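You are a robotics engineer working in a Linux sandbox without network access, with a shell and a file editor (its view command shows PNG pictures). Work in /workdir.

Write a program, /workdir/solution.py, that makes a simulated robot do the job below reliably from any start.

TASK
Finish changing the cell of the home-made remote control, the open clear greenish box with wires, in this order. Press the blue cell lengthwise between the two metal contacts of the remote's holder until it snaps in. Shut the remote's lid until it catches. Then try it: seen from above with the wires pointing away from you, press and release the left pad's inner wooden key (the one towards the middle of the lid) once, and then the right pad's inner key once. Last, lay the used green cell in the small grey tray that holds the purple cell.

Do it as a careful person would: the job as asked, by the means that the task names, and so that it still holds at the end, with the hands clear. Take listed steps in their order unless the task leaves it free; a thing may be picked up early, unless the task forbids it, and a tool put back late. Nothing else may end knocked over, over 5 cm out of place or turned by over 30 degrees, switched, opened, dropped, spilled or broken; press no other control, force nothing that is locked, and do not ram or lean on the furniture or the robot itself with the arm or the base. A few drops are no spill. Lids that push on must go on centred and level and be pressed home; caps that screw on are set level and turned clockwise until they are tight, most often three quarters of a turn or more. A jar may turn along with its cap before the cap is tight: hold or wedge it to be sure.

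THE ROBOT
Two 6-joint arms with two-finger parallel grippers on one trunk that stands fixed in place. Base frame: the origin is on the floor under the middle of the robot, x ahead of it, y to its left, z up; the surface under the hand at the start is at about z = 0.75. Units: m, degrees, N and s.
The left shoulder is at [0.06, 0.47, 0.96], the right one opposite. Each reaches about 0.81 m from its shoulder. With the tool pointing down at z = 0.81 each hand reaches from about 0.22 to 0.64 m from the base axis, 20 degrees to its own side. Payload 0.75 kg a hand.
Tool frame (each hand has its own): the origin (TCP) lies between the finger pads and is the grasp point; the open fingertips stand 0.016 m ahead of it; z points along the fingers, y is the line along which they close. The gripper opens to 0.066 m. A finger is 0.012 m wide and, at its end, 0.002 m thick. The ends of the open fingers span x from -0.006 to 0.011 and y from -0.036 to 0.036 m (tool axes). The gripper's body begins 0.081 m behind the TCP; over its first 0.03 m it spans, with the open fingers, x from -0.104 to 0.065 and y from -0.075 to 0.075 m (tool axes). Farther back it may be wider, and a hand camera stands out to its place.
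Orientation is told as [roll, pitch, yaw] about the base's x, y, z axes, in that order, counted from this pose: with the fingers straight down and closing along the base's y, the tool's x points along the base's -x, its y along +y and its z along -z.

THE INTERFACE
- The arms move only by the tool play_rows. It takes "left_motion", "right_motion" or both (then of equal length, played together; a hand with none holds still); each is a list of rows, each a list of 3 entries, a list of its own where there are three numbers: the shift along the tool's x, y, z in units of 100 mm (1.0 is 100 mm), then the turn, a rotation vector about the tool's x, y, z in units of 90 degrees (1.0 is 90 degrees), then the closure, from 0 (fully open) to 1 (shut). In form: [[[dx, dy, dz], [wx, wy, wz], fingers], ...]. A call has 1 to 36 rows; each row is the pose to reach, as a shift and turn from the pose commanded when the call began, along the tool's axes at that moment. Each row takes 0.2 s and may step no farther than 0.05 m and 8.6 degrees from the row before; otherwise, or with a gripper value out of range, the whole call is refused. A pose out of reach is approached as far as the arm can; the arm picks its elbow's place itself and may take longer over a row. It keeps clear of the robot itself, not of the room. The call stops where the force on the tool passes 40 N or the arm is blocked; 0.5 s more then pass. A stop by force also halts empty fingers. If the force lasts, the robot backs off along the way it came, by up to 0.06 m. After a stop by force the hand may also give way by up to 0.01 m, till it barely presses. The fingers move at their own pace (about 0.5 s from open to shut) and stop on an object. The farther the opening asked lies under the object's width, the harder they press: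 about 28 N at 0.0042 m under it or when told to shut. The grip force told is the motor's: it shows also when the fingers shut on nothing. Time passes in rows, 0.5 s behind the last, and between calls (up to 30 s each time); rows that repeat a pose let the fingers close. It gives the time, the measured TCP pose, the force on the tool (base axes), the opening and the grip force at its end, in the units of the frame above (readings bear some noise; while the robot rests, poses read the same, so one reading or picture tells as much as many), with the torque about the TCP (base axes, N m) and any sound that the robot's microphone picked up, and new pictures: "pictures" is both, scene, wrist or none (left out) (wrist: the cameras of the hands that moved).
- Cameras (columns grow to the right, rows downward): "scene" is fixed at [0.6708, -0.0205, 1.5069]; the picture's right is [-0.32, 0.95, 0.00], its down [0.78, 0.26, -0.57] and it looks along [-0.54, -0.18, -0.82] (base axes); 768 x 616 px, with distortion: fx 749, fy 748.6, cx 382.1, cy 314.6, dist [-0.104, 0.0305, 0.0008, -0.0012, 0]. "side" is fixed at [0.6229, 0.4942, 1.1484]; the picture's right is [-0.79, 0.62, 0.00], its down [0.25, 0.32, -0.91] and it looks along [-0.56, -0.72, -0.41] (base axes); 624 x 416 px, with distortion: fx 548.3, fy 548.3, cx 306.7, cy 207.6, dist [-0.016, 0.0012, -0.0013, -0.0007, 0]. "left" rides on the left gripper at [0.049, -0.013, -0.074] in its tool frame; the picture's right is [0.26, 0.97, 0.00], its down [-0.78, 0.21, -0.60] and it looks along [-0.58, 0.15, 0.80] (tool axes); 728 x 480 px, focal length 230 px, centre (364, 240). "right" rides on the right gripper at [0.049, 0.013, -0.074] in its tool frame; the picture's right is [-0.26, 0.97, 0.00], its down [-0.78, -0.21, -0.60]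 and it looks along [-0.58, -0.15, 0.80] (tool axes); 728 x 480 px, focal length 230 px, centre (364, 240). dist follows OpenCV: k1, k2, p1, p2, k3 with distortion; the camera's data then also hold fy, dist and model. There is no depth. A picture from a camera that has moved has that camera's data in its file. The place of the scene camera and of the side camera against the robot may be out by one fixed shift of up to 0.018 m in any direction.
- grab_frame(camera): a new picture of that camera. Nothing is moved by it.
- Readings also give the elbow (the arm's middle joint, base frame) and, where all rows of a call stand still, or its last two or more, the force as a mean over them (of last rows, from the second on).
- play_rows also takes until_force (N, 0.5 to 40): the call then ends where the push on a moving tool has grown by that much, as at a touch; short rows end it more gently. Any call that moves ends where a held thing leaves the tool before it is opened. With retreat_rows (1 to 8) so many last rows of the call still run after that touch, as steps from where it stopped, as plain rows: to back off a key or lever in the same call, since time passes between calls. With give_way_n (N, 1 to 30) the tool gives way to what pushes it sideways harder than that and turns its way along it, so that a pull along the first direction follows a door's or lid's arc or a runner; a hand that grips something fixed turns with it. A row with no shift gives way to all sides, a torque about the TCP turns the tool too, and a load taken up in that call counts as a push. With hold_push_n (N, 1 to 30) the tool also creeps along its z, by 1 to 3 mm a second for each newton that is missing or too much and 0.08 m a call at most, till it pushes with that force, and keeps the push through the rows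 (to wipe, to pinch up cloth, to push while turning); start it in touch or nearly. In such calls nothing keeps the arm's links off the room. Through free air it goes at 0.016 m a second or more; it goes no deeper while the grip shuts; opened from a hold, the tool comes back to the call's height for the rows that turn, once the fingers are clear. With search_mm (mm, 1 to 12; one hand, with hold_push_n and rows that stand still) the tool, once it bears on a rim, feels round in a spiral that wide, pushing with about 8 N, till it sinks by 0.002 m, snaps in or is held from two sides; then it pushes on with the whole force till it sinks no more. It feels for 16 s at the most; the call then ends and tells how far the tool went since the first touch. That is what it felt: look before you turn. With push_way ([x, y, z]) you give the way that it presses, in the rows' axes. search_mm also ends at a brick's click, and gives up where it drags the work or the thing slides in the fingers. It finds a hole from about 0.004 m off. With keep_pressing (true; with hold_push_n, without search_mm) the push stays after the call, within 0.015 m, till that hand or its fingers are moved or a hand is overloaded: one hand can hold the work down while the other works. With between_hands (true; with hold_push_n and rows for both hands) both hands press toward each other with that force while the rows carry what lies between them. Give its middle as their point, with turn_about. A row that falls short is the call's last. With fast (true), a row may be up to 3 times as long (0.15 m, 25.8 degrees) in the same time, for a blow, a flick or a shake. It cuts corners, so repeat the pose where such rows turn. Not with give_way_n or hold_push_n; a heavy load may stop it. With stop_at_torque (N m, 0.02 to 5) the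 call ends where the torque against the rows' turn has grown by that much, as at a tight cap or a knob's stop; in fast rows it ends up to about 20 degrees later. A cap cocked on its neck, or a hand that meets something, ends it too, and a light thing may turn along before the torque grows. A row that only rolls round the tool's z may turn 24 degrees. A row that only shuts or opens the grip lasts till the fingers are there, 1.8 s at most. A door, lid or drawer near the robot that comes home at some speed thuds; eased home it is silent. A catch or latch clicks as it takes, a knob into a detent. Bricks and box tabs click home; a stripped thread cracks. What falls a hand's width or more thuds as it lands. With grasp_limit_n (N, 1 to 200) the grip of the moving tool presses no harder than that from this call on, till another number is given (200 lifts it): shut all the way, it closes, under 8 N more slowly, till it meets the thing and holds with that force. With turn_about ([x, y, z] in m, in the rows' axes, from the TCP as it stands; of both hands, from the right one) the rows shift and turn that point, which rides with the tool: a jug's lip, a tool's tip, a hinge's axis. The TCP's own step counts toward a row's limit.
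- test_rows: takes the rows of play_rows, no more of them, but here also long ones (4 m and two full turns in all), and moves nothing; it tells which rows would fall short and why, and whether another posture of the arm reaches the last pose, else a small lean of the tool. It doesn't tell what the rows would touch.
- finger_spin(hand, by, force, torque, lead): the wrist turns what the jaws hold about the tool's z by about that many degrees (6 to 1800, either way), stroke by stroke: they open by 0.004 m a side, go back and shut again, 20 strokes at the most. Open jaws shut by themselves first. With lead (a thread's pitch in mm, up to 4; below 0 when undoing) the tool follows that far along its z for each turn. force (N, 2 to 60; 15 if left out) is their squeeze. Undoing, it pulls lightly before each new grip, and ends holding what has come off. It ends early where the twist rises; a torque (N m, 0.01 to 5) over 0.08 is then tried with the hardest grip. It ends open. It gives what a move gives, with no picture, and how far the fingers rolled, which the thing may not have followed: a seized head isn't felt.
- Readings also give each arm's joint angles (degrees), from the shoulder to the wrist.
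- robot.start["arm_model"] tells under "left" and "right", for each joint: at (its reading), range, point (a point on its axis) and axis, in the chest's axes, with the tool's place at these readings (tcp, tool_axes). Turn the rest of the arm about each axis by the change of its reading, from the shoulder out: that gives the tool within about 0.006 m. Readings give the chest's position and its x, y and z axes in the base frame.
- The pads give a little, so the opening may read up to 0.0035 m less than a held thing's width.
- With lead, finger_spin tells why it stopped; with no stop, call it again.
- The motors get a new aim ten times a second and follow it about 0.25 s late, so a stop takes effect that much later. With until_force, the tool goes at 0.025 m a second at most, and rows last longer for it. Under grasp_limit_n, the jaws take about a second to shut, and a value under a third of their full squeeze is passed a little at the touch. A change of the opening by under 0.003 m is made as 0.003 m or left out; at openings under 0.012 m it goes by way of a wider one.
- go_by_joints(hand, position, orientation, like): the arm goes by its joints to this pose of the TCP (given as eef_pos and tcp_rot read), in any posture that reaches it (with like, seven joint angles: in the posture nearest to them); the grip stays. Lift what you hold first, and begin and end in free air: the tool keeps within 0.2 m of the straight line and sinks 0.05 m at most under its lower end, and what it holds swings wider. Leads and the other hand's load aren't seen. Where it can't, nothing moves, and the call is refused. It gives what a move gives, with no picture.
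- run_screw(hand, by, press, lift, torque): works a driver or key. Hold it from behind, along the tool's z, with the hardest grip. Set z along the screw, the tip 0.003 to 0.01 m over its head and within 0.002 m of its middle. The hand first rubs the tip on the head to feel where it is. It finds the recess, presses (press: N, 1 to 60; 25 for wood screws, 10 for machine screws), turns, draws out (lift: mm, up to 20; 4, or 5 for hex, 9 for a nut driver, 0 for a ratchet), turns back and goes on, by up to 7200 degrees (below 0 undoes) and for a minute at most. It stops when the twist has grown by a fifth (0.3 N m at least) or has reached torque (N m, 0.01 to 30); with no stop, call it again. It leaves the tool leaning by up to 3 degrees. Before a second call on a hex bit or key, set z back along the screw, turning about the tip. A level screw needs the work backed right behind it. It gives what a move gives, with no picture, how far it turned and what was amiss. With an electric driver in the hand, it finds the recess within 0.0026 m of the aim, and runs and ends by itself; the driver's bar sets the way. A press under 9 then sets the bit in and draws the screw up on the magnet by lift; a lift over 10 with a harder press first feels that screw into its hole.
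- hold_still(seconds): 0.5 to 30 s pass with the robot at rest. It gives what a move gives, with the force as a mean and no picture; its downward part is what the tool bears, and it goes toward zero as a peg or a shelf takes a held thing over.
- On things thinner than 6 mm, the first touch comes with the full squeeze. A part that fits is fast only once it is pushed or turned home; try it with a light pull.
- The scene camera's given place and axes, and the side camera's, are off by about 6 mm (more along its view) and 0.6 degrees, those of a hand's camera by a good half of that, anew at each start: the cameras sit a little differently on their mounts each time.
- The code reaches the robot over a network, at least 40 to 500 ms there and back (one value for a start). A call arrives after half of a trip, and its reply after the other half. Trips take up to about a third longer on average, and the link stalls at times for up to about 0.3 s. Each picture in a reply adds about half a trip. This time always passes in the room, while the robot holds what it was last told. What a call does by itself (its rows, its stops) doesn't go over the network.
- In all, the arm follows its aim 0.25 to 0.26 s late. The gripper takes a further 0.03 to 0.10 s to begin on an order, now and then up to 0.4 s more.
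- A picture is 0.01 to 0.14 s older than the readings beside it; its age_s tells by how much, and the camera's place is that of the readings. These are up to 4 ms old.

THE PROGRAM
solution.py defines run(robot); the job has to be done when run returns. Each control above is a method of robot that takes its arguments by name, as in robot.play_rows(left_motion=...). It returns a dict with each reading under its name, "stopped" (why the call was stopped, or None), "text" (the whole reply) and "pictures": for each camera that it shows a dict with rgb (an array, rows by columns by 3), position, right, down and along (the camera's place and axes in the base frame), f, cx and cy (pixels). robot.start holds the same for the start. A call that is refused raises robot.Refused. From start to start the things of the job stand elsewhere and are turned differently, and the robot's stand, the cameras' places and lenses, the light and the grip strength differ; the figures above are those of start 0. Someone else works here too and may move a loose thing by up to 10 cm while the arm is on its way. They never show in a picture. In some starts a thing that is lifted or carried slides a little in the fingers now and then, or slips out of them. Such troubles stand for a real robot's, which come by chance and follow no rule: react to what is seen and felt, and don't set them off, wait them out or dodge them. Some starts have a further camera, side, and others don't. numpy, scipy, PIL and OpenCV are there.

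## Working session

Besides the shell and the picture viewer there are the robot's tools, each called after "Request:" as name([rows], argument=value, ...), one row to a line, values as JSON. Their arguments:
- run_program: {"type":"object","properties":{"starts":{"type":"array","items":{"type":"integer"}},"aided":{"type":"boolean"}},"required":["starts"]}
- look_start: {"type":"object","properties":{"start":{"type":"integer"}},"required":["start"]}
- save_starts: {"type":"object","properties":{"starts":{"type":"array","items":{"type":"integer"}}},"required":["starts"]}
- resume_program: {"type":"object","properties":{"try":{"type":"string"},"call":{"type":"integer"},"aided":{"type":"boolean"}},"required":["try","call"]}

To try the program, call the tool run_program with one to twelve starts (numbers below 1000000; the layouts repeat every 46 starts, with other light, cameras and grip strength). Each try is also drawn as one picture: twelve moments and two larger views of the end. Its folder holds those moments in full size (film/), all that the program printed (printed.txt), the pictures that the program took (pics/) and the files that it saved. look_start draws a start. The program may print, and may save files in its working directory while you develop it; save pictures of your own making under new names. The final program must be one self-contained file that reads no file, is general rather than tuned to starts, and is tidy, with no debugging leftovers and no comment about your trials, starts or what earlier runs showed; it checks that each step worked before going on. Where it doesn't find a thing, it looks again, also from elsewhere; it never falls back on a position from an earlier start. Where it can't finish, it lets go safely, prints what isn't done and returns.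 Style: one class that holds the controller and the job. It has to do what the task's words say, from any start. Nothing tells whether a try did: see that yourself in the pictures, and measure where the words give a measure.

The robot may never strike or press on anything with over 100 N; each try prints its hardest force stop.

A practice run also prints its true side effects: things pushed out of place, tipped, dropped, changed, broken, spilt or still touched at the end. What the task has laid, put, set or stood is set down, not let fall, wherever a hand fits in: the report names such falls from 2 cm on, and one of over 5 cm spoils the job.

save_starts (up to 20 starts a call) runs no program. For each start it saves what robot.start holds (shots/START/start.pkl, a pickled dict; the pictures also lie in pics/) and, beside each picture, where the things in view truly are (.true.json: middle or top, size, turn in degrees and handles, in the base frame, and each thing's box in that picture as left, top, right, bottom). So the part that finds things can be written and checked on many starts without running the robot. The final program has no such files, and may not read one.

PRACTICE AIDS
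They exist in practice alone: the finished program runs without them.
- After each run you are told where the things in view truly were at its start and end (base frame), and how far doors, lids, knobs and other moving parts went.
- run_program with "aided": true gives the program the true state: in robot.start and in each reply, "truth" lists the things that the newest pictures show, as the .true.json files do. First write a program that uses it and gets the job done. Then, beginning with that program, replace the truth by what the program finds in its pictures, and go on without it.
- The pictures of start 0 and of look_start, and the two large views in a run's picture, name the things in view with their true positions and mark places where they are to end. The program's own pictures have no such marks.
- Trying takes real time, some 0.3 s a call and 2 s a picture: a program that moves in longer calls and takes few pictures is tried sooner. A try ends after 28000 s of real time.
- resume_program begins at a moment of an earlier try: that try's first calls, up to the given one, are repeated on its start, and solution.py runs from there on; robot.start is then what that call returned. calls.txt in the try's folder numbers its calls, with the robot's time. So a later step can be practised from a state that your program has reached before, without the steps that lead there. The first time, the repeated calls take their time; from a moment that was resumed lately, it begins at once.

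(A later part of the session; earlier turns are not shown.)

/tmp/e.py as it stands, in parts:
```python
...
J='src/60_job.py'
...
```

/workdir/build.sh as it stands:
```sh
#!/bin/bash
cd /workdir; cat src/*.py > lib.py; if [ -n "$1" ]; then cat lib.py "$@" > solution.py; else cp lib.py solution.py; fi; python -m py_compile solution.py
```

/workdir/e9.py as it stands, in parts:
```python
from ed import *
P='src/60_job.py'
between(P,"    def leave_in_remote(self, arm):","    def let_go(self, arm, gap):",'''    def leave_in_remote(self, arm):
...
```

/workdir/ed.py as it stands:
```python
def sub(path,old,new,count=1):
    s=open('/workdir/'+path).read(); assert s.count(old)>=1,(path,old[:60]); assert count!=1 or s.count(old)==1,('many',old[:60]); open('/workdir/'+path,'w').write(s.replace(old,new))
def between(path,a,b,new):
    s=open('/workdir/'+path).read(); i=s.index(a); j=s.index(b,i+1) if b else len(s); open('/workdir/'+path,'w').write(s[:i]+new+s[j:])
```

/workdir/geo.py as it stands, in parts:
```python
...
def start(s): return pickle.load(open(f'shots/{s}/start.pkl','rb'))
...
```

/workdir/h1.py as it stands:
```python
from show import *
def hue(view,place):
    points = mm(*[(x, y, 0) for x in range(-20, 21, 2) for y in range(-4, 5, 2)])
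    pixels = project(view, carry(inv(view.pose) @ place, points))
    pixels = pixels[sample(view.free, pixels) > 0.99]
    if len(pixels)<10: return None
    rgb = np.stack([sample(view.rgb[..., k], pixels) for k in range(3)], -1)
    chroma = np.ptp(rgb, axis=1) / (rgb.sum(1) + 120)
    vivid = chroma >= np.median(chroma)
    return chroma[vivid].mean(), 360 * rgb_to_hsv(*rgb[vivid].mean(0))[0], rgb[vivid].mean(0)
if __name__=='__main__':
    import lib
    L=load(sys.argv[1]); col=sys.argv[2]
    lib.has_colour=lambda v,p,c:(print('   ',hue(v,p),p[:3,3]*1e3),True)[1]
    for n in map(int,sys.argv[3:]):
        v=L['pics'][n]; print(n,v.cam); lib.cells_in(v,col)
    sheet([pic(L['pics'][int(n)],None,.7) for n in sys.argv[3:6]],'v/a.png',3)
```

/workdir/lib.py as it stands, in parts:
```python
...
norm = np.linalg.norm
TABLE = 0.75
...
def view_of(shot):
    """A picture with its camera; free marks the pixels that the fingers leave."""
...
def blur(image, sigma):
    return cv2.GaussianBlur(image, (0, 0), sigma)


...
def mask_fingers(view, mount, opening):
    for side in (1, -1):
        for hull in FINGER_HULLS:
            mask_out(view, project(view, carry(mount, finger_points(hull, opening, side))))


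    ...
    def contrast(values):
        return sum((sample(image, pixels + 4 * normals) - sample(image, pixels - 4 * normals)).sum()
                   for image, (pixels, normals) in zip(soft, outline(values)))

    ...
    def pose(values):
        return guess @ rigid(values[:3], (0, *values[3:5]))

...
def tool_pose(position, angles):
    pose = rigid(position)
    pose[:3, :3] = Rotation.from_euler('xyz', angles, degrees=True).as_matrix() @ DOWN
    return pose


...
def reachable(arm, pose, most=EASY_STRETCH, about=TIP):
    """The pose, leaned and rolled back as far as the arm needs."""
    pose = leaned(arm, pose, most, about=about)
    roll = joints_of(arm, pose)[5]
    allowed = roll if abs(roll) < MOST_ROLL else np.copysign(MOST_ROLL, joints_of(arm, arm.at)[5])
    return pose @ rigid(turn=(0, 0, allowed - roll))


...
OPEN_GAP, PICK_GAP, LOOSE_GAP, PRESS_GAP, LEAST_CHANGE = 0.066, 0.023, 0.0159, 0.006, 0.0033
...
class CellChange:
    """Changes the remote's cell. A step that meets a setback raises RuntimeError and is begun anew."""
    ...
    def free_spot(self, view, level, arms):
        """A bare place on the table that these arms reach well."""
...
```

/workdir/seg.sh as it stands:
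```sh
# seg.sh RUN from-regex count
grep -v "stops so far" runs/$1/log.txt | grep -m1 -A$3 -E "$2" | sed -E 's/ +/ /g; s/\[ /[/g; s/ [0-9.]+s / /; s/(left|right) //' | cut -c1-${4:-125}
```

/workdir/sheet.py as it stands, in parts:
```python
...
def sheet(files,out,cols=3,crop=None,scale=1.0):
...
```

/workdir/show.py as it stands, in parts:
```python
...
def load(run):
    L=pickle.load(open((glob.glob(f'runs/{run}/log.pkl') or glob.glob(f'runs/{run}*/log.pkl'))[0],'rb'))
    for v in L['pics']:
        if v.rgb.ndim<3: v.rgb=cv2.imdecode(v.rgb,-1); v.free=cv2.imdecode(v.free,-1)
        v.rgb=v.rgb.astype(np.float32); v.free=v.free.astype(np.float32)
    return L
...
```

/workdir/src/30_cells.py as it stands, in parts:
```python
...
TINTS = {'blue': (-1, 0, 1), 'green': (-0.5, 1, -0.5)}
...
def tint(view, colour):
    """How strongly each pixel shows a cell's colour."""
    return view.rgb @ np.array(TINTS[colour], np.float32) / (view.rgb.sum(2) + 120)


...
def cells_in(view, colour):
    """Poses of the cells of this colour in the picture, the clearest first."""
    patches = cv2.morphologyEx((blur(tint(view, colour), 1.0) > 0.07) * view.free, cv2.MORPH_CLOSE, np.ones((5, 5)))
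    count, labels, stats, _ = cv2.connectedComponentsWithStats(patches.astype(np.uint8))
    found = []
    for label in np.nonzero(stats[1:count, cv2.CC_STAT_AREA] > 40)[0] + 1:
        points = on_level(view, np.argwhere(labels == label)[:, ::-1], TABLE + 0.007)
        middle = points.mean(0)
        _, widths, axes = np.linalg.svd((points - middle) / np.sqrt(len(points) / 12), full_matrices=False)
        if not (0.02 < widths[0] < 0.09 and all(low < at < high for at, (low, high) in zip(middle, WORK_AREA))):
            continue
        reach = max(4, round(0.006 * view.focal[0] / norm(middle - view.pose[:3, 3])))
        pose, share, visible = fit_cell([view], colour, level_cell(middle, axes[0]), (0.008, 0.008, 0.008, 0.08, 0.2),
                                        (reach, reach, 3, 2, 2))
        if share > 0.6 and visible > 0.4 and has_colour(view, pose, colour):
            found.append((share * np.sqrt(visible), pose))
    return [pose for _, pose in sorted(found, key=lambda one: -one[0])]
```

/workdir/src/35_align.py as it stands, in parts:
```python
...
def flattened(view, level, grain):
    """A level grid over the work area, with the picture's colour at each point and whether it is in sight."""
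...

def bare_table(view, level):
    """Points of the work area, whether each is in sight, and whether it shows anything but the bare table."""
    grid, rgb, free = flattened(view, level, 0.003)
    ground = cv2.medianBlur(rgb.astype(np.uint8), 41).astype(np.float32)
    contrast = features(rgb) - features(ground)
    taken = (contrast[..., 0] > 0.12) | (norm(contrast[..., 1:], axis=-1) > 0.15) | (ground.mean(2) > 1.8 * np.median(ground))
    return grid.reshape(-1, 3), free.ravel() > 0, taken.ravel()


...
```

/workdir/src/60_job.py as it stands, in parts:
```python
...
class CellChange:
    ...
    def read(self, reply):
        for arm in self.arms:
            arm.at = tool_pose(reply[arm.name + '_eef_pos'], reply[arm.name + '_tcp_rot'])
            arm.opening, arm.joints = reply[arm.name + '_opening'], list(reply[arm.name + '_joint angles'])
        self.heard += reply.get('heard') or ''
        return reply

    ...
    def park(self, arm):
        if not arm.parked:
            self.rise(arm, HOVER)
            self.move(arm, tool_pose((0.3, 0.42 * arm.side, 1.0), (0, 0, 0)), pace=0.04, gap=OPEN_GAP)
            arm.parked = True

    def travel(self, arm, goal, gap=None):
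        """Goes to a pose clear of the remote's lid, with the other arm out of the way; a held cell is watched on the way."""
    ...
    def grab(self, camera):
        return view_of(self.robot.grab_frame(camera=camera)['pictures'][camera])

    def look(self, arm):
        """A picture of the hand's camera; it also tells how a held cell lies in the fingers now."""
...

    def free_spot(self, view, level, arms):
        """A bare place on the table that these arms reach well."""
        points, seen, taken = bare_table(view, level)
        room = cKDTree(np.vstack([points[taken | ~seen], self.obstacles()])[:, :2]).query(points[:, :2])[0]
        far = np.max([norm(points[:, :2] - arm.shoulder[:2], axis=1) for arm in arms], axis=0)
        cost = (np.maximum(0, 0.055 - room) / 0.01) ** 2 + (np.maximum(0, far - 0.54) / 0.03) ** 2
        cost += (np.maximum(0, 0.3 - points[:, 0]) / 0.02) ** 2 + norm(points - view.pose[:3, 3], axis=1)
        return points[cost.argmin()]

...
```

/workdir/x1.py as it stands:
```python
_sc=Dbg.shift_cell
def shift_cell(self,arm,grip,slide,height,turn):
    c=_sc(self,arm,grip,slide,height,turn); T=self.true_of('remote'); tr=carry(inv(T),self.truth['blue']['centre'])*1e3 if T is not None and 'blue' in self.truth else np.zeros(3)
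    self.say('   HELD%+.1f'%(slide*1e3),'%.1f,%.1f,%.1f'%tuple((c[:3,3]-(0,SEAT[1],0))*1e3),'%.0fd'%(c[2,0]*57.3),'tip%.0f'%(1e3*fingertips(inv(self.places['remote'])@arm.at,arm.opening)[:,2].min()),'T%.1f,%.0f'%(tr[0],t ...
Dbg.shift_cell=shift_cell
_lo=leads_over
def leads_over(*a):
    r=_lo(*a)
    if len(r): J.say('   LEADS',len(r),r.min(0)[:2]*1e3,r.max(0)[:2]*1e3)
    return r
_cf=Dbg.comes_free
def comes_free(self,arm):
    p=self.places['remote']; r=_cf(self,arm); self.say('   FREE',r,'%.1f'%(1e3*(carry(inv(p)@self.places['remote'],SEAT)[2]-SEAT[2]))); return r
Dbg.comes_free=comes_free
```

View /workdir/v/a.png

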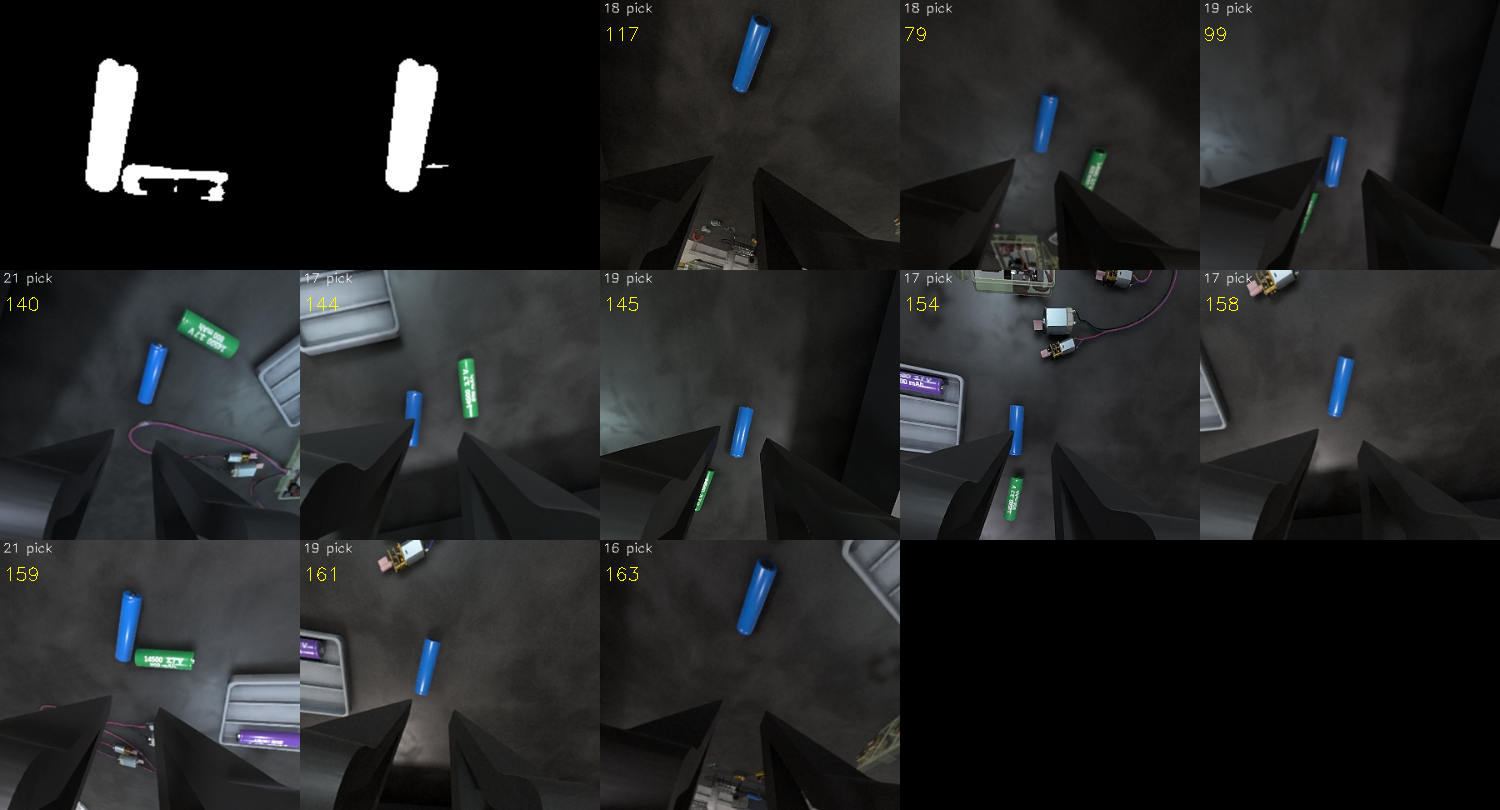

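```bash
cd /workdir && python - <<'E'
from ed import *
sub('src/30_cells.py','''    patches = cv2.morphologyEx((blur(tint(view, colour), 1.0) > 0.07) * view.free, cv2.MORPH_CLOSE, np.ones((5, 5)))
''','''    tints = {name: blur(tint(view, name), 1.0) for name in TINTS}
    patches = (tints[colour] > 0.07) & (tints[colour] == np.max(list(tints.values()), axis=0))
    patches = cv2.morphologyEx(patches * view.free, cv2.MORPH_CLOSE, np.ones((5, 5)))
''')
sub('src/35_align.py','''    taken = (contrast[..., 0] > 0.12) | (norm(contrast[..., 1:], axis=-1) > 0.15) | (ground.mean(2) > 1.8 * np.median(ground))
''','''    pale = ground.mean(2) > 1.8 * np.median(ground[free > 0])
    taken = (contrast[..., 0] > 0.12) | (norm(contrast[..., 1:], axis=-1) > 0.15) | pale
''')
E
./build.sh dbg.py x1.py; python h1.py 075_start159 blue 21 27; cat > h3.py <<'E'
from show import *
import os
ims=[]
for s in sorted(os.listdir('shots'),key=int)[:40]:
    st=pickle.load(open(f'shots/{s}/start.pkl','rb')); J=CellChange(SimpleNamespace(start=st))
    a=min(J.arms,key=lambda a:norm(a.at[:2,3]-(.31,0)))
    if norm(a.at[:2,3]-(.31,0))>.12: continue
    v=view_of(st['pictures'][a.name]); mask_fingers(v,a.mount,.066)
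    g,rgb,free=flattened(v,TABLE,.003); p,seen,taken=bare_table(v,TABLE); sp=J.free_spot(v,TABLE,J.arms)
    im=np.clip(rgb[...,::-1]*1.3,0,255).astype(np.uint8).copy(); t=taken.reshape(free.shape); im[t,2]=200; im[free==0]//=3
    cv2.circle(im,(int((sp[1]+.42)/.003),int((sp[0]-.17)/.003)),9,(0,255,255),1); ims.append(im[:140,40:240])
print(len(ims)); sheet([cv2.resize(i,None,fx=1.5,fy=1.5) for i in ims[:15]],'v/a.png',5)
E
python h3.py
```

```text
21 left
    (np.float32(0.39188555), np.float32(212.23225), array([ 32.1, 123.9, 230.5], dtype=float32)) [305.4 -25.1 758.6]
    (np.float32(0.19742471), np.float32(260.31793), array([115.2,  82. , 180.2], dtype=float32)) [412.5 101.1 758.8]
27 left
    (np.float32(0.39402124), np.float32(212.10095), array([ 27.5, 115.1, 216. ], dtype=float32)) [305.2 -26.4 758.9]
    (np.float32(0.19324781), np.float32(260.3087), array([108.8,  77.7, 169.6], dtype=float32)) [416.5 104.4 754.5]
23
```

View /workdir/v/a.png

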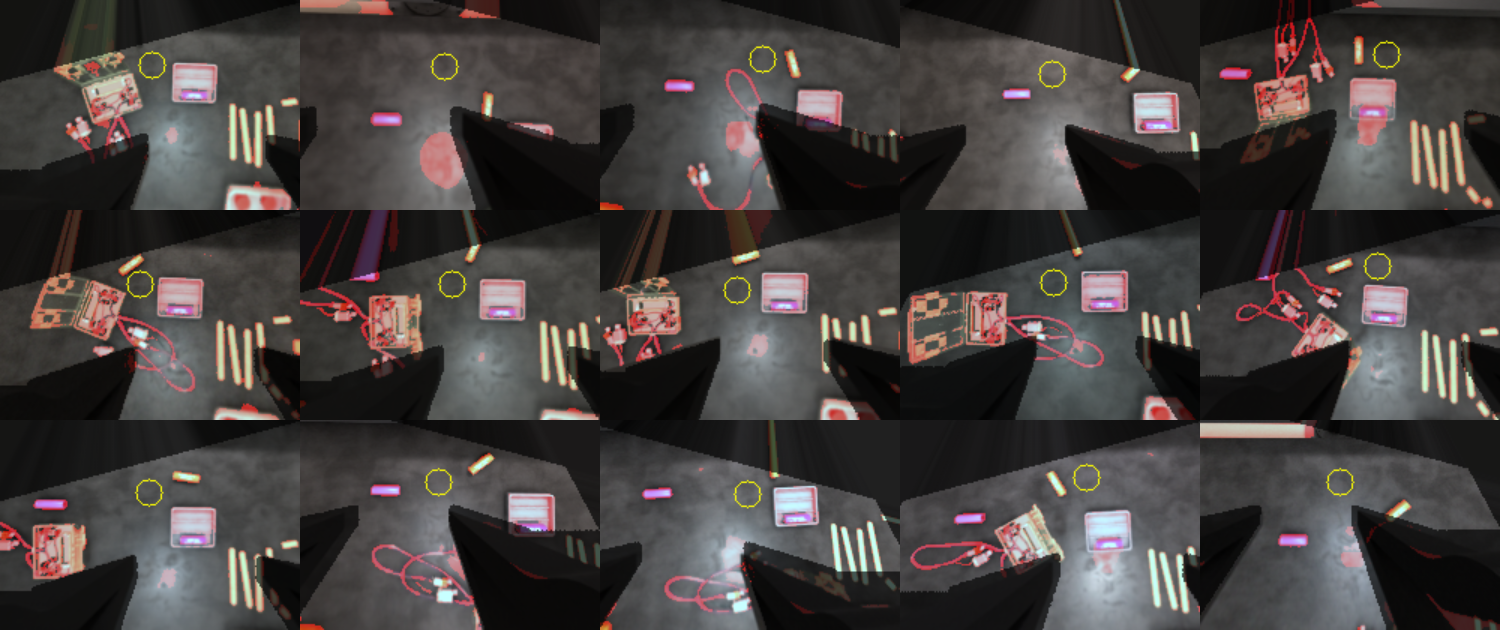

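```bash
cd /workdir && python - <<'E'
from ed import *
f='src/60_job.py'
sub(f,'''    def free_spot(self, view, level, arms):
        """A bare place on the table that these arms reach well."""
        points, seen, taken = bare_table(view, level)
''','''    def free_spot(self, first, second):
        """A bare place on the table that both arms reach well; the first one looks for it."""
        outlook = tool_pose((0.31, 0.07 * first.side + 0.05 * second.side, 1.0), (0, 0, 0))
        self.travel(first, reachable(first, outlook), OPEN_GAP)
        points, seen, taken = bare_table(self.look(first))
''')
sub(f,"for arm in arms], axis=0)","for arm in (first, second)], axis=0)")
sub(f,"+ norm(points - view.pose[:3, 3], axis=1)","+ norm(points - outlook[:3, 3], axis=1)")
sub(f,'''            for arm in self.arms:
                self.park(arm)
            spot = self.free_spot(self.grab('scene'), TABLE, (first, second))
''','''            spot = self.free_spot(first, second)
''')
sub('src/35_align.py',"def bare_table(view, level):","def bare_table(view):")
sub('src/35_align.py',"flattened(view, level, 0.003)","flattened(view, TABLE, 0.003)")
E
./build.sh dbg.py x1.py; grep -v "move \(left\|right\)\|^   [0-9]* \(right\|left\|scene\) \|held" runs/075_start163/log.txt | cut -c1-130 | sed -n '12,200p' | tr '\n' ';' | sed -E 's/ +/ /g' | cut -c1-5000
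```

```text
set_down right t=52/39; let_go right 0.023 t=60/44;pick blue t=65/46; plan left total 3.0 here 1.1 side -1.0 off 2 pitch 23 roll 0;insert left t=87/58; lower left remote t=87/58; HELD-3.5 5.9,-0.9,24.0 11d tip19 T8.3,23; lower left remote t=106/78; HELD-3.5 5.1,-0.9,24.2 11d tip19 T7.8,24; HELD-3.5 3.3,-1.2,21.8 9d tip17 T5.5,21; HELD-3.5 3.9,-2.2,26.1 8d tip21 T6.4,25; lower left remote t=120/91; HELD-3.5 3.6,-1.8,25.3 11d tip20 T6.4,25; HELD-3.5 1.8,-0.4,23.5 10d tip19 T4.7,23; HELD-3.5 -0.0,0.7,25.4 9d tip21 T3.0,24; HELD-3.5 -3.0,-0.5,22.7 7d tip18 T0.3,22; HELD-3.5 -4.4,0.5,26.9 6d tip22 T-1.4,26; HELD-3.5 -6.1,-0.4,23.7 5d tip19 T-3.3,23; lower left remote t=142/121; HELD-3.5 4.2,-0.9,23.2 11d tip18 T6.9,22; HELD-3.5 1.9,0.1,25.8 9d tip21 T5.2,25; HELD-3.5 0.6,-1.2,24.2 8d tip20 T3.3,23; HELD-2.5 0.8,-2.6,20.6 1d tip16 T3.6,20;SETBACK 157.6 RuntimeError('the blue cell sits too high in the fingers to be let go');recover t=158/145; set_down left t=158/145; let_go left 0.023 t=171/155;inspect remote t=178/157;uncover_cell t=180/161; inspect blue t=180/161;find_plus_end left t=183/163; groove 66 axis [ 0.2 -1. ] 0.14;pick blue t=183/169; plan left total 3.1 here 1.1 side -1.0 off 2 pitch 23 roll 0;insert left t=196/178; lower left remote t=196/178; HELD-3.5 4.1,-0.2,21.9 12d tip17 T6.6,21; HELD-3.5 1.3,-1.2,22.7 11d tip17 T4.2,22; HELD-3.5 -0.1,-2.8,21.9 10d tip17 T2.2,21; HELD-3.5 -1.8,0.8,24.0 9d tip19 T0.8,23; HELD-3.5 -4.4,1.7,21.5 7d tip16 T-0.9,21; HELD-3.5 -4.4,0.5,23.5 6d tip18 T-1.6,23; lower left remote t=223/215; HELD-3.5 4.6,-0.3,20.6 11d tip15 T6.5,20; HELD-3.5 1.0,-0.9,20.5 10d tip15 T3.7,20; HELD-3.5 -0.8,-2.1,20.5 9d tip15 T1.8,20; HELD-3.5 -3.9,-1.3,19.9 7d tip15 T-1.3,19; HELD-3.5 -4.1,-1.1,20.9 6d tip16 T-1.7,20; lower left remote t=239/238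; HELD-3.5 3.6,-1.3,18.9 12d tip14 T6.7,18; HELD-3.5 1.2,-0.4,20.1 11d tip15 T4.1,19; HELD-3.5 -1.4,-1.6,18.4 9d tip13 T1.7,18; HELD-3.5 -2.7,-1.0,21.7 8d tip16 T-0.0,21; HELD-2.5 -1.6,-1.6,20.6 1d tip16 T1.4,20; HELD-2.5 -1.6,-1.5,20.7 1d tip16 T-0.0,20; HELD-2.5 -1.6,-1.5,20.3 1d tip15 T1.4,19; leave_in_remote left t=260/261; FREE True 0.0; cell_in [ 0.6 -23.3 14.6] [57. 1.1 6. ] true [ 0.4 -23.3 15. ] 18; measured 0.89 [ 0.9 -23.1 13.7] [56.4 -0.4 10.1];press_cell 12 t=271/269; push 12 '' -18.0 lean 28; cell_in [ -0.2 -23.5 15.7] [57.1 1.8 3.8] true [ -0.5 -22.8 14. ] 17; measured 0.9 [ 1. -22.8 13.4] [56.5 -0.3 9.4];press_cell 17 t=286/281; push 17 '' -23.0 lean 27; cell_in [ -6.1 -24.9 20.2] [56.9 1.1 6.6] true [ 0.9 -22.5 14. ] 17; measured 0.87 [ 1.3 -22.8 13.4] [56.5 -0.5 9.4];press_cell 22 t=304/296; push 22 '' -28.0 lean 28; cell_in [-18.8 -24.4 19. ] [57.2 -2.7 2.2] true [ -6.3 -23.2 15. ] 19; measured 1.0 [ -7.3 -23.2 14.2] [ 55.4 3. -14.2];SETBACK 321.1 RuntimeError('the blue cell lies askew on the holder');recover t=321/313;inspect remote t=323/314;uncover_cell t=325/315; inspect blue t=325/315;find_plus_end left t=328/317; groove 127 axis [ 0.6 -0.8] -0.01; groove 128 axis [ 0.6 -0.8] -0.04; groove 129 axis [ 0.6 -0.8] -0.06;pick blue t=343/325; plan right total 20.5 here 20.0 side 1.0 off 0 pitch 4 roll -30; inspect remote t=343/325; cell_in [ -6.6 -23. 13.4] [-55.6 -3. 13.6] true [ -6.3 -23.2 15. ] 19; measured 1.0 [ -7.2 -23.2 14.3] [-55.4 -3. 14.3]; !! 390.4 None {'heard': 'click, click, click, click'}; !! 393.3 stopped in row 12 (right hand): the force on the tool passed its limit at 40 N (the readings are from after the stop); ;SETBACK 394.6 RuntimeError('the right arm was stopped (stopped in row 12 (right hand): the force on the tool passed its limit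 at 4;recover t=395/386;inspect remote t=398/387;uncover_cell t=411/395; inspect blue t=411/395;find_plus_end left t=433/403; groove 144 axis [-0.8 0.5] -0.04; groove 145 axis [-0.8 0.6] -0.11;pick blue t=436/406; plan left total 6.6 here 5.1 side -1.0 off 2 pitch 27 roll 5; inspect remote t=436/406; cell_in [ -5.1 -23.8 11.6] [ 55.6 6.7 -12.3] true [ -6.7 -24.2 18. ] 32; measured 0.99 [ -7.2 -24.1 14.6] [ 55.2 6.5 -14.1]; FREE True 0.6;insert left t=465/434; lower left remote t=465/434; HELD-3.5 1.1,-1.6,17.5 11d tip14 T1.5,20; HELD-3.5 -0.7,-0.6,12.7 8d tip9 T0.3,15; HELD-3.5 -0.8,-0.6,12.2 6d tip9 T0.2,14; HELD-2.5 -0.9,-0.5,13.7 1d tip10 T0.7,15; HELD-2.5 -0.9,-0.5,13.0 -0d tip10 T-0.5,15; HELD-2.5 -0.9,-0.5,13.0 -1d tip10 T-0.1,14; leave_in_remote left t=503/490; FREE False 0.0; FREE True -1.2; cell_in [ 3.6 -21.7 9.8] [57. 2.5 -4.8] true [ -0.1 -21.6 15. ] 52; measured 0.79 [ 1.6 -22.8 12.9] [57.2 0.7 -3.8];press_cell 12 t=526/516; push 12 '' 0.0 lean 14; cell_in [ 1.4 -22.3 9.4] [57.3 0.8 -0.7] true [ 0.7 -22.2 12. ] 58; measured 0.9 [ 1.1 -22.5 10.2] [57.3 0.2 -0.3];press_cell 17 t=541/529; !! 551.4 None {'heard': 'snap'}; push 17 'snap' 0.0 lean 17;inspect remote t=551/538;raise_lid left t=555/542;swing_lid left t=573/554;press_lid left 10 t=588/574; !! 600.0 None {'heard': 'click'}; push 10 'click' 0 lean 27;try_key left t=600/585; !! 607.3 None {'heard': 'click, click'}; TA
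```

```bash
cd /workdir && awk '/^insert left t=87/{f=1} f' runs/075_start163/log.txt | grep -v HELD | sed -E 's/ [0-9.]+s / /; s/ lid .*//; s/ +/ /g' | cut -c1-140 | head -42; python ins.py 075 074 2>/dev/null | tail -30
```

```text
insert left t=87/58
 lower left remote t=87/58
 move left 88.0 1 err [ 1.1 0.5 -4.5] str 0.767 lean 20
 move left 94.6 6 err [ 0.3 1.9 -4. ] str 0.893 lean 35
 25 left remote [0.04, 0.78] d[-13.4 -11.3 -0.3] tip[ 1.5 16.3 40.3] cell[-1.1 15.7 42.3] [ 1.7 14.7] true[ 2.3 16.4 42. ]
 move left 99.0 1 err [-0.9 0.1 -5.5] str 0.892 lean 37
 26 left remote [0.68] d[-0.4 -1.5 1.5] tip[ 2.1 -2.2 33.9] cell[-0.5 -2.8 36. ] [ 0.6 14.1] true[ 3.4 -2.2 35. ]
 27 left remote [0.62] d[ 0.7 -0.2 2. ] tip[ 6.2 -21.7 30. ] cell[ 3.4 -22.1 32.1] [-0.2 13.7] true[ 6.6 -21. 31. ]
 28 left remote [0.61] d[-0.6 -0.3 -0. ] tip[ 7.8 -19.5 24.4] cell[ 5.2 -20. 26.4] [ 0.4 13.8] true[ 7.7 -19.3 26. ]
 29 left remote [0.59] d[-0.3 -0.5 -0.1] tip[ 8.9 -20. 20.1] cell[ 6.6 -20.4 22. ] [ 0.5 13.5] true[ 9.9 -19.6 21. ]
 30 left remote [0.59] d[0.5 0.6 0.1] tip[ 9.2 -21.8 19.7] cell[ 6.9 -22.1 21.6] [-0.2 12.6] true[ 9.7 -21.8 21. ]
 move left 106.2 3 err [-0. -1.7 2.5] str 0.912 lean 32
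 31 left remote [0.61] d[ 0.9 0.5 -0. ] tip[ 8.1 -22.9 22.1] cell[ 5.9 -23.2 24.1] [-0.5 11.6] true[ 8.3 -22.1 23. ]
 lower left remote t=106/78
 move left 107.8 2 err [ 0.4 0.7 -5.6] str 0.896 lean 32
 move left 109.1 2 err [ 1.5 -1.5 4. ] str 0.897 lean 36
 32 left remote [0.71] d[ 0.8 1.7 -2. ] tip[ 6.6 -1.4 48.6] cell[ 3.7 -2. 50.7] [ 0.5 14.3] true[ 7.5 -1.3 50. ]
 33 left remote [0.64] d[-0.5 -1.3 1.7] tip[ 5.9 -18.9 31.1] cell[ 3.7 -19.4 32.9] [ 0.1 12.9] true[ 6.9 -18.8 32. ]
 34 left remote [0.62] d[-0.6 -0.4 -0. ] tip[ 5.7 -19.8 25. ] cell[ 3.2 -20.1 26.9] [ 0.3 12.1] true[ 6.3 -19.6 26. ]
 35 left remote [0.61] d[-0.2 -0.2 0.3] tip[ 8.7 -19.7 22. ] cell[ 6. -20.2 24.2] [ 0. 12.1] true[ 9.1 -19. 23. ]
 36 left remote [0.6] d[ 0.2 0.4 -0.1] tip[ 9.1 -23.4 19.9] cell[ 6.8 -23.7 21.8] [-0.5 11.8] true[ 9.1 -22.6 21. ]
 move left 116.5 3 err [ 0.2 -1. 2.3] str 0.917 lean 31
 37 left remote [0.62] d[0.6 0.2 0.2] tip[ 7.4 -22.8 22.2] cell[ 5.1 -23.1 24.2] [-0.5 10.7] true[ 7.8 -22.9 24. ]
 move left 118.2 3 err [-0.4 -0.9 -0.3] str 0.921 lean 30
 38 left remote [0.62] d[ 0.8 0.5 -0.2] tip[ 5.5 -23.1 19.8] cell[ 3.2 -23.4 21.9] [-0.8 9.1] true[ 5.5 -22.7 21. ]
 move left 119.8 3 err [-0.4 -3.5 3.8] str 0.927 lean 28
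 39 left remote [0.65] d[0.7 0.6 0.1] tip[ 6.1 -24.1 24. ] cell[ 3.7 -24.4 26.2] [-1.2 8.3] true[ 6.4 -23.2 25. ]
 lower left remote t=120/91
 40 left remote [0.72] d[-1.8 -0.5 -2.6] tip[ 3.7 1. 43.9] cell[ 0.9 0.5 45.9] [ 0.8 14.7] true[ 4.7 1.7 45. ]
 41 left remote [0.63] d[ 0.1 -1.1 3. ] tip[ 5.5 -21.4 29.8] cell[ 3. -21.8 31.8] [ 0.1 12.6] true[ 6.6 -21. 31. ]
 42 left remote [0.62] d[-0.2 0. -0.3] tip[ 7.8 -20.9 26.8] cell[ 5.2 -21.3 28.9] [ 0. 12.6] true[ 8. -20.7 28. ]
 43 left remote [0.61] d[-0.4 -0. -0.3] tip[ 9.6 -20.5 21.5] cell[ 7.4 -20.9 23.4] [-0. 12.4] true[ 9.9 -19.6 23. ]
 move left 128.4 1 err [ 1.5 -0.8 2.9] str 0.915 lean 32
 44 left remote [0.62] d[0.8 0.4 0.3] tip[ 10.1 -20.9 24.9] cell[ 7.4 -21.3 27.1] [-0.2 11.1] true[ 10.2 -21. 26. ]
 45 left remote [0.61] d[-1.5 -0.8 -0.4] tip[ 8.4 -18.5 22. ] cell[ 6. -18.8 23.9] [ 0.4 13.4] true[ 8.8 -17.6 23. ]
 46 left remote [0.61] d[ 0.8 -0. 0.2] tip[ 7.7 -22. 21.8] cell[ 5.4 -22.3 23.7] [-0.3 12.7] true[ 8.3 -22.1 23. ]
 move left 133.6 3 err [-1.2 -1.2 1.4] str 0.911 lean 32
 47 left remote [0.62] d[0.7 0.7 0.2] tip[ 5.8 -23.6 23.3] cell[ 3.5 -23.9 25.3] [-0.3 11.1] true[ 6.4 -23.2 25. ]
 move left 135.3 3 err [ 0.3 -0.6 -0.5] str 0.915 lean 31
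 48 left remote [0.62] d[ 0. 0.6 -0.3] tip[ 4. -22.2 21.5] cell[ 1.8 -22.6 23.5] [-0.1 10.3] true[ 4.7 -22.1 23. ]
 move left 137.1 3 err [ 0.9 -0.6 1.5] str 0.919 lean 29
 49 left remote [0.64] d[ 0.7 0.4 -0.1] tip[ 2.2 -21.1 23.3] cell[ -0.1 -21.4 25.4] [-0.3 9. ] true[ 3. -21. 24.]
074_146 n5 met --1.1,-0.5,21.2 tip15 T-1.7,21 rel -0.2,-1.2,17.5 1d tip11 T-0.7,17 L8 s1 o0 p0 r0 ok z14 t2
074_150 n5 met +1.9,3.0,22.2 tip15 T2.0,23 rel 0.9,2.9,18.3 -2d tip12 T0.7,19 L6 s1 o0 p0 r5 ok z14 t-2
075_152 n4 met +1.7,0.4,20.4 tip13 T2.1,21 rel 0.7,0.9,18.3 -1d tip11 T0.8,19 L6 s-1 o0 p0 r0 ok z15 t5
074_141 n12 met --3.3,-1.0,18.6 tip12 T-1.2,19 rel -2.6,-0.6,18.4 1d tip12 T-0.8,18 L10 s-1 o1 p12 r0 ok z14 t-1
075_158 n21 met +2.2,2.0,19.3 tip12 T1.9,21 rel 1.9,2.4,18.4 -1d tip12 T1.0,20 L5 s-1 o0 p0 r0 BAD z15 t11
074_139 n6 met --0.4,2.6,27.8 tip24 T-0.2,27 rel 0.2,-1.7,18.7 1d tip14 T0.6,18 L27 s1 o2 p27 r10 ok z14 t4
075_155 n5 met --1.1,1.3,21.9 tip16 T-1.8,22 rel -0.3,1.3,18.7 1d tip13 T-0.8,19 L9 s1 o0 p4 r0 ok z14 t-2
074_145 n5 met +0.6,0.7,19.7 tip11 T1.3,19 rel -0.2,1.8,19.0 -1d tip11 T0.6,18 L18 s-1 o-1 p-16 r0 ok z14 t2
074_142 n4 met --1.7,-0.6,21.4 tip13 T-1.4,21 rel -0.6,-0.4,19.5 1d tip11 T-1.0,20 L3 s-1 o0 p0 r0 ok z14 t4
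075_163 n32 met --2.7,-1.0,21.7 tip16 T-0.0,21 rel -1.6,-1.5,20.3 1d tip15 T1.4,19 L21 s-1 o2 p23 r0 BAD z14 t10
25 all; 15 low
```

```bash
cd /workdir; ls; wc -l src/*; cat build.sh
```

```text
__pycache__
arm.py
ba.pkl
ba.py
base.py
build.sh
c1.py
c2.py
c3.py
c4.py
c5.py
c6.py
dbg.py
dep.py
dg.sh
e3.py
e4.py
e5.py
e9.py
ed.py
fing2.py
flags.py
geo.py
h1.py
h2.py
h3.py
ins.py
l1.py
l2.py
l3.py
l4.py
lag.pkl
lg.py
lib.py
lid.pkl
m0.py
m1.py
mem.txt
mkmodels.py
model.pkl
nf.py
old
pa.py
picks.pkl
pics
q1.py
q2.py
red.py
refine.log
refine.py
refine2.py
res.py
rlid.py
rtray.py
runs
s1.py
s10.py
s11.py
s2.py
s3.py
s4.py
s5.py
s6.py
s7.py
s8.py
s9.py
seg.sh
sheet.py
shots
show.py
shutviews.pkl
solution.py
src
start0
t1.py
t10.py
t2.py
t3.py
t4.py
t5.py
t6.py
t7.py
t8.py
t9.py
top.py
top2.py
tr1.py
tr2.py
tray.pkl
v
views.pkl
views.py
vis.py
x1.py
x10.py
x11.py
x12.py
x13.py
x14.py
x15.py
x16.py
x17.py
x18.py
x19.py
x2.py
x20.py
x21.py
x22.py
x23.py
x24.py
x25.py
x26.py
x3.py
x9.py
   56 src/10_geometry.py
   90 src/20_pictures.py
   60 src/25_fingers.py
  115 src/30_cells.py
  185 src/35_align.py
   51 src/37_models.py
   90 src/38_models.py
  140 src/40_arm.py
  145 src/50_plan.py
  808 src/60_job.py
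 1740 total
#!/bin/bash
cd /workdir; cat src/*.py > lib.py; if [ -n "$1" ]; then cat lib.py "$@" > solution.py; else cp lib.py solution.py; fi; python -m py_compile solution.py
```

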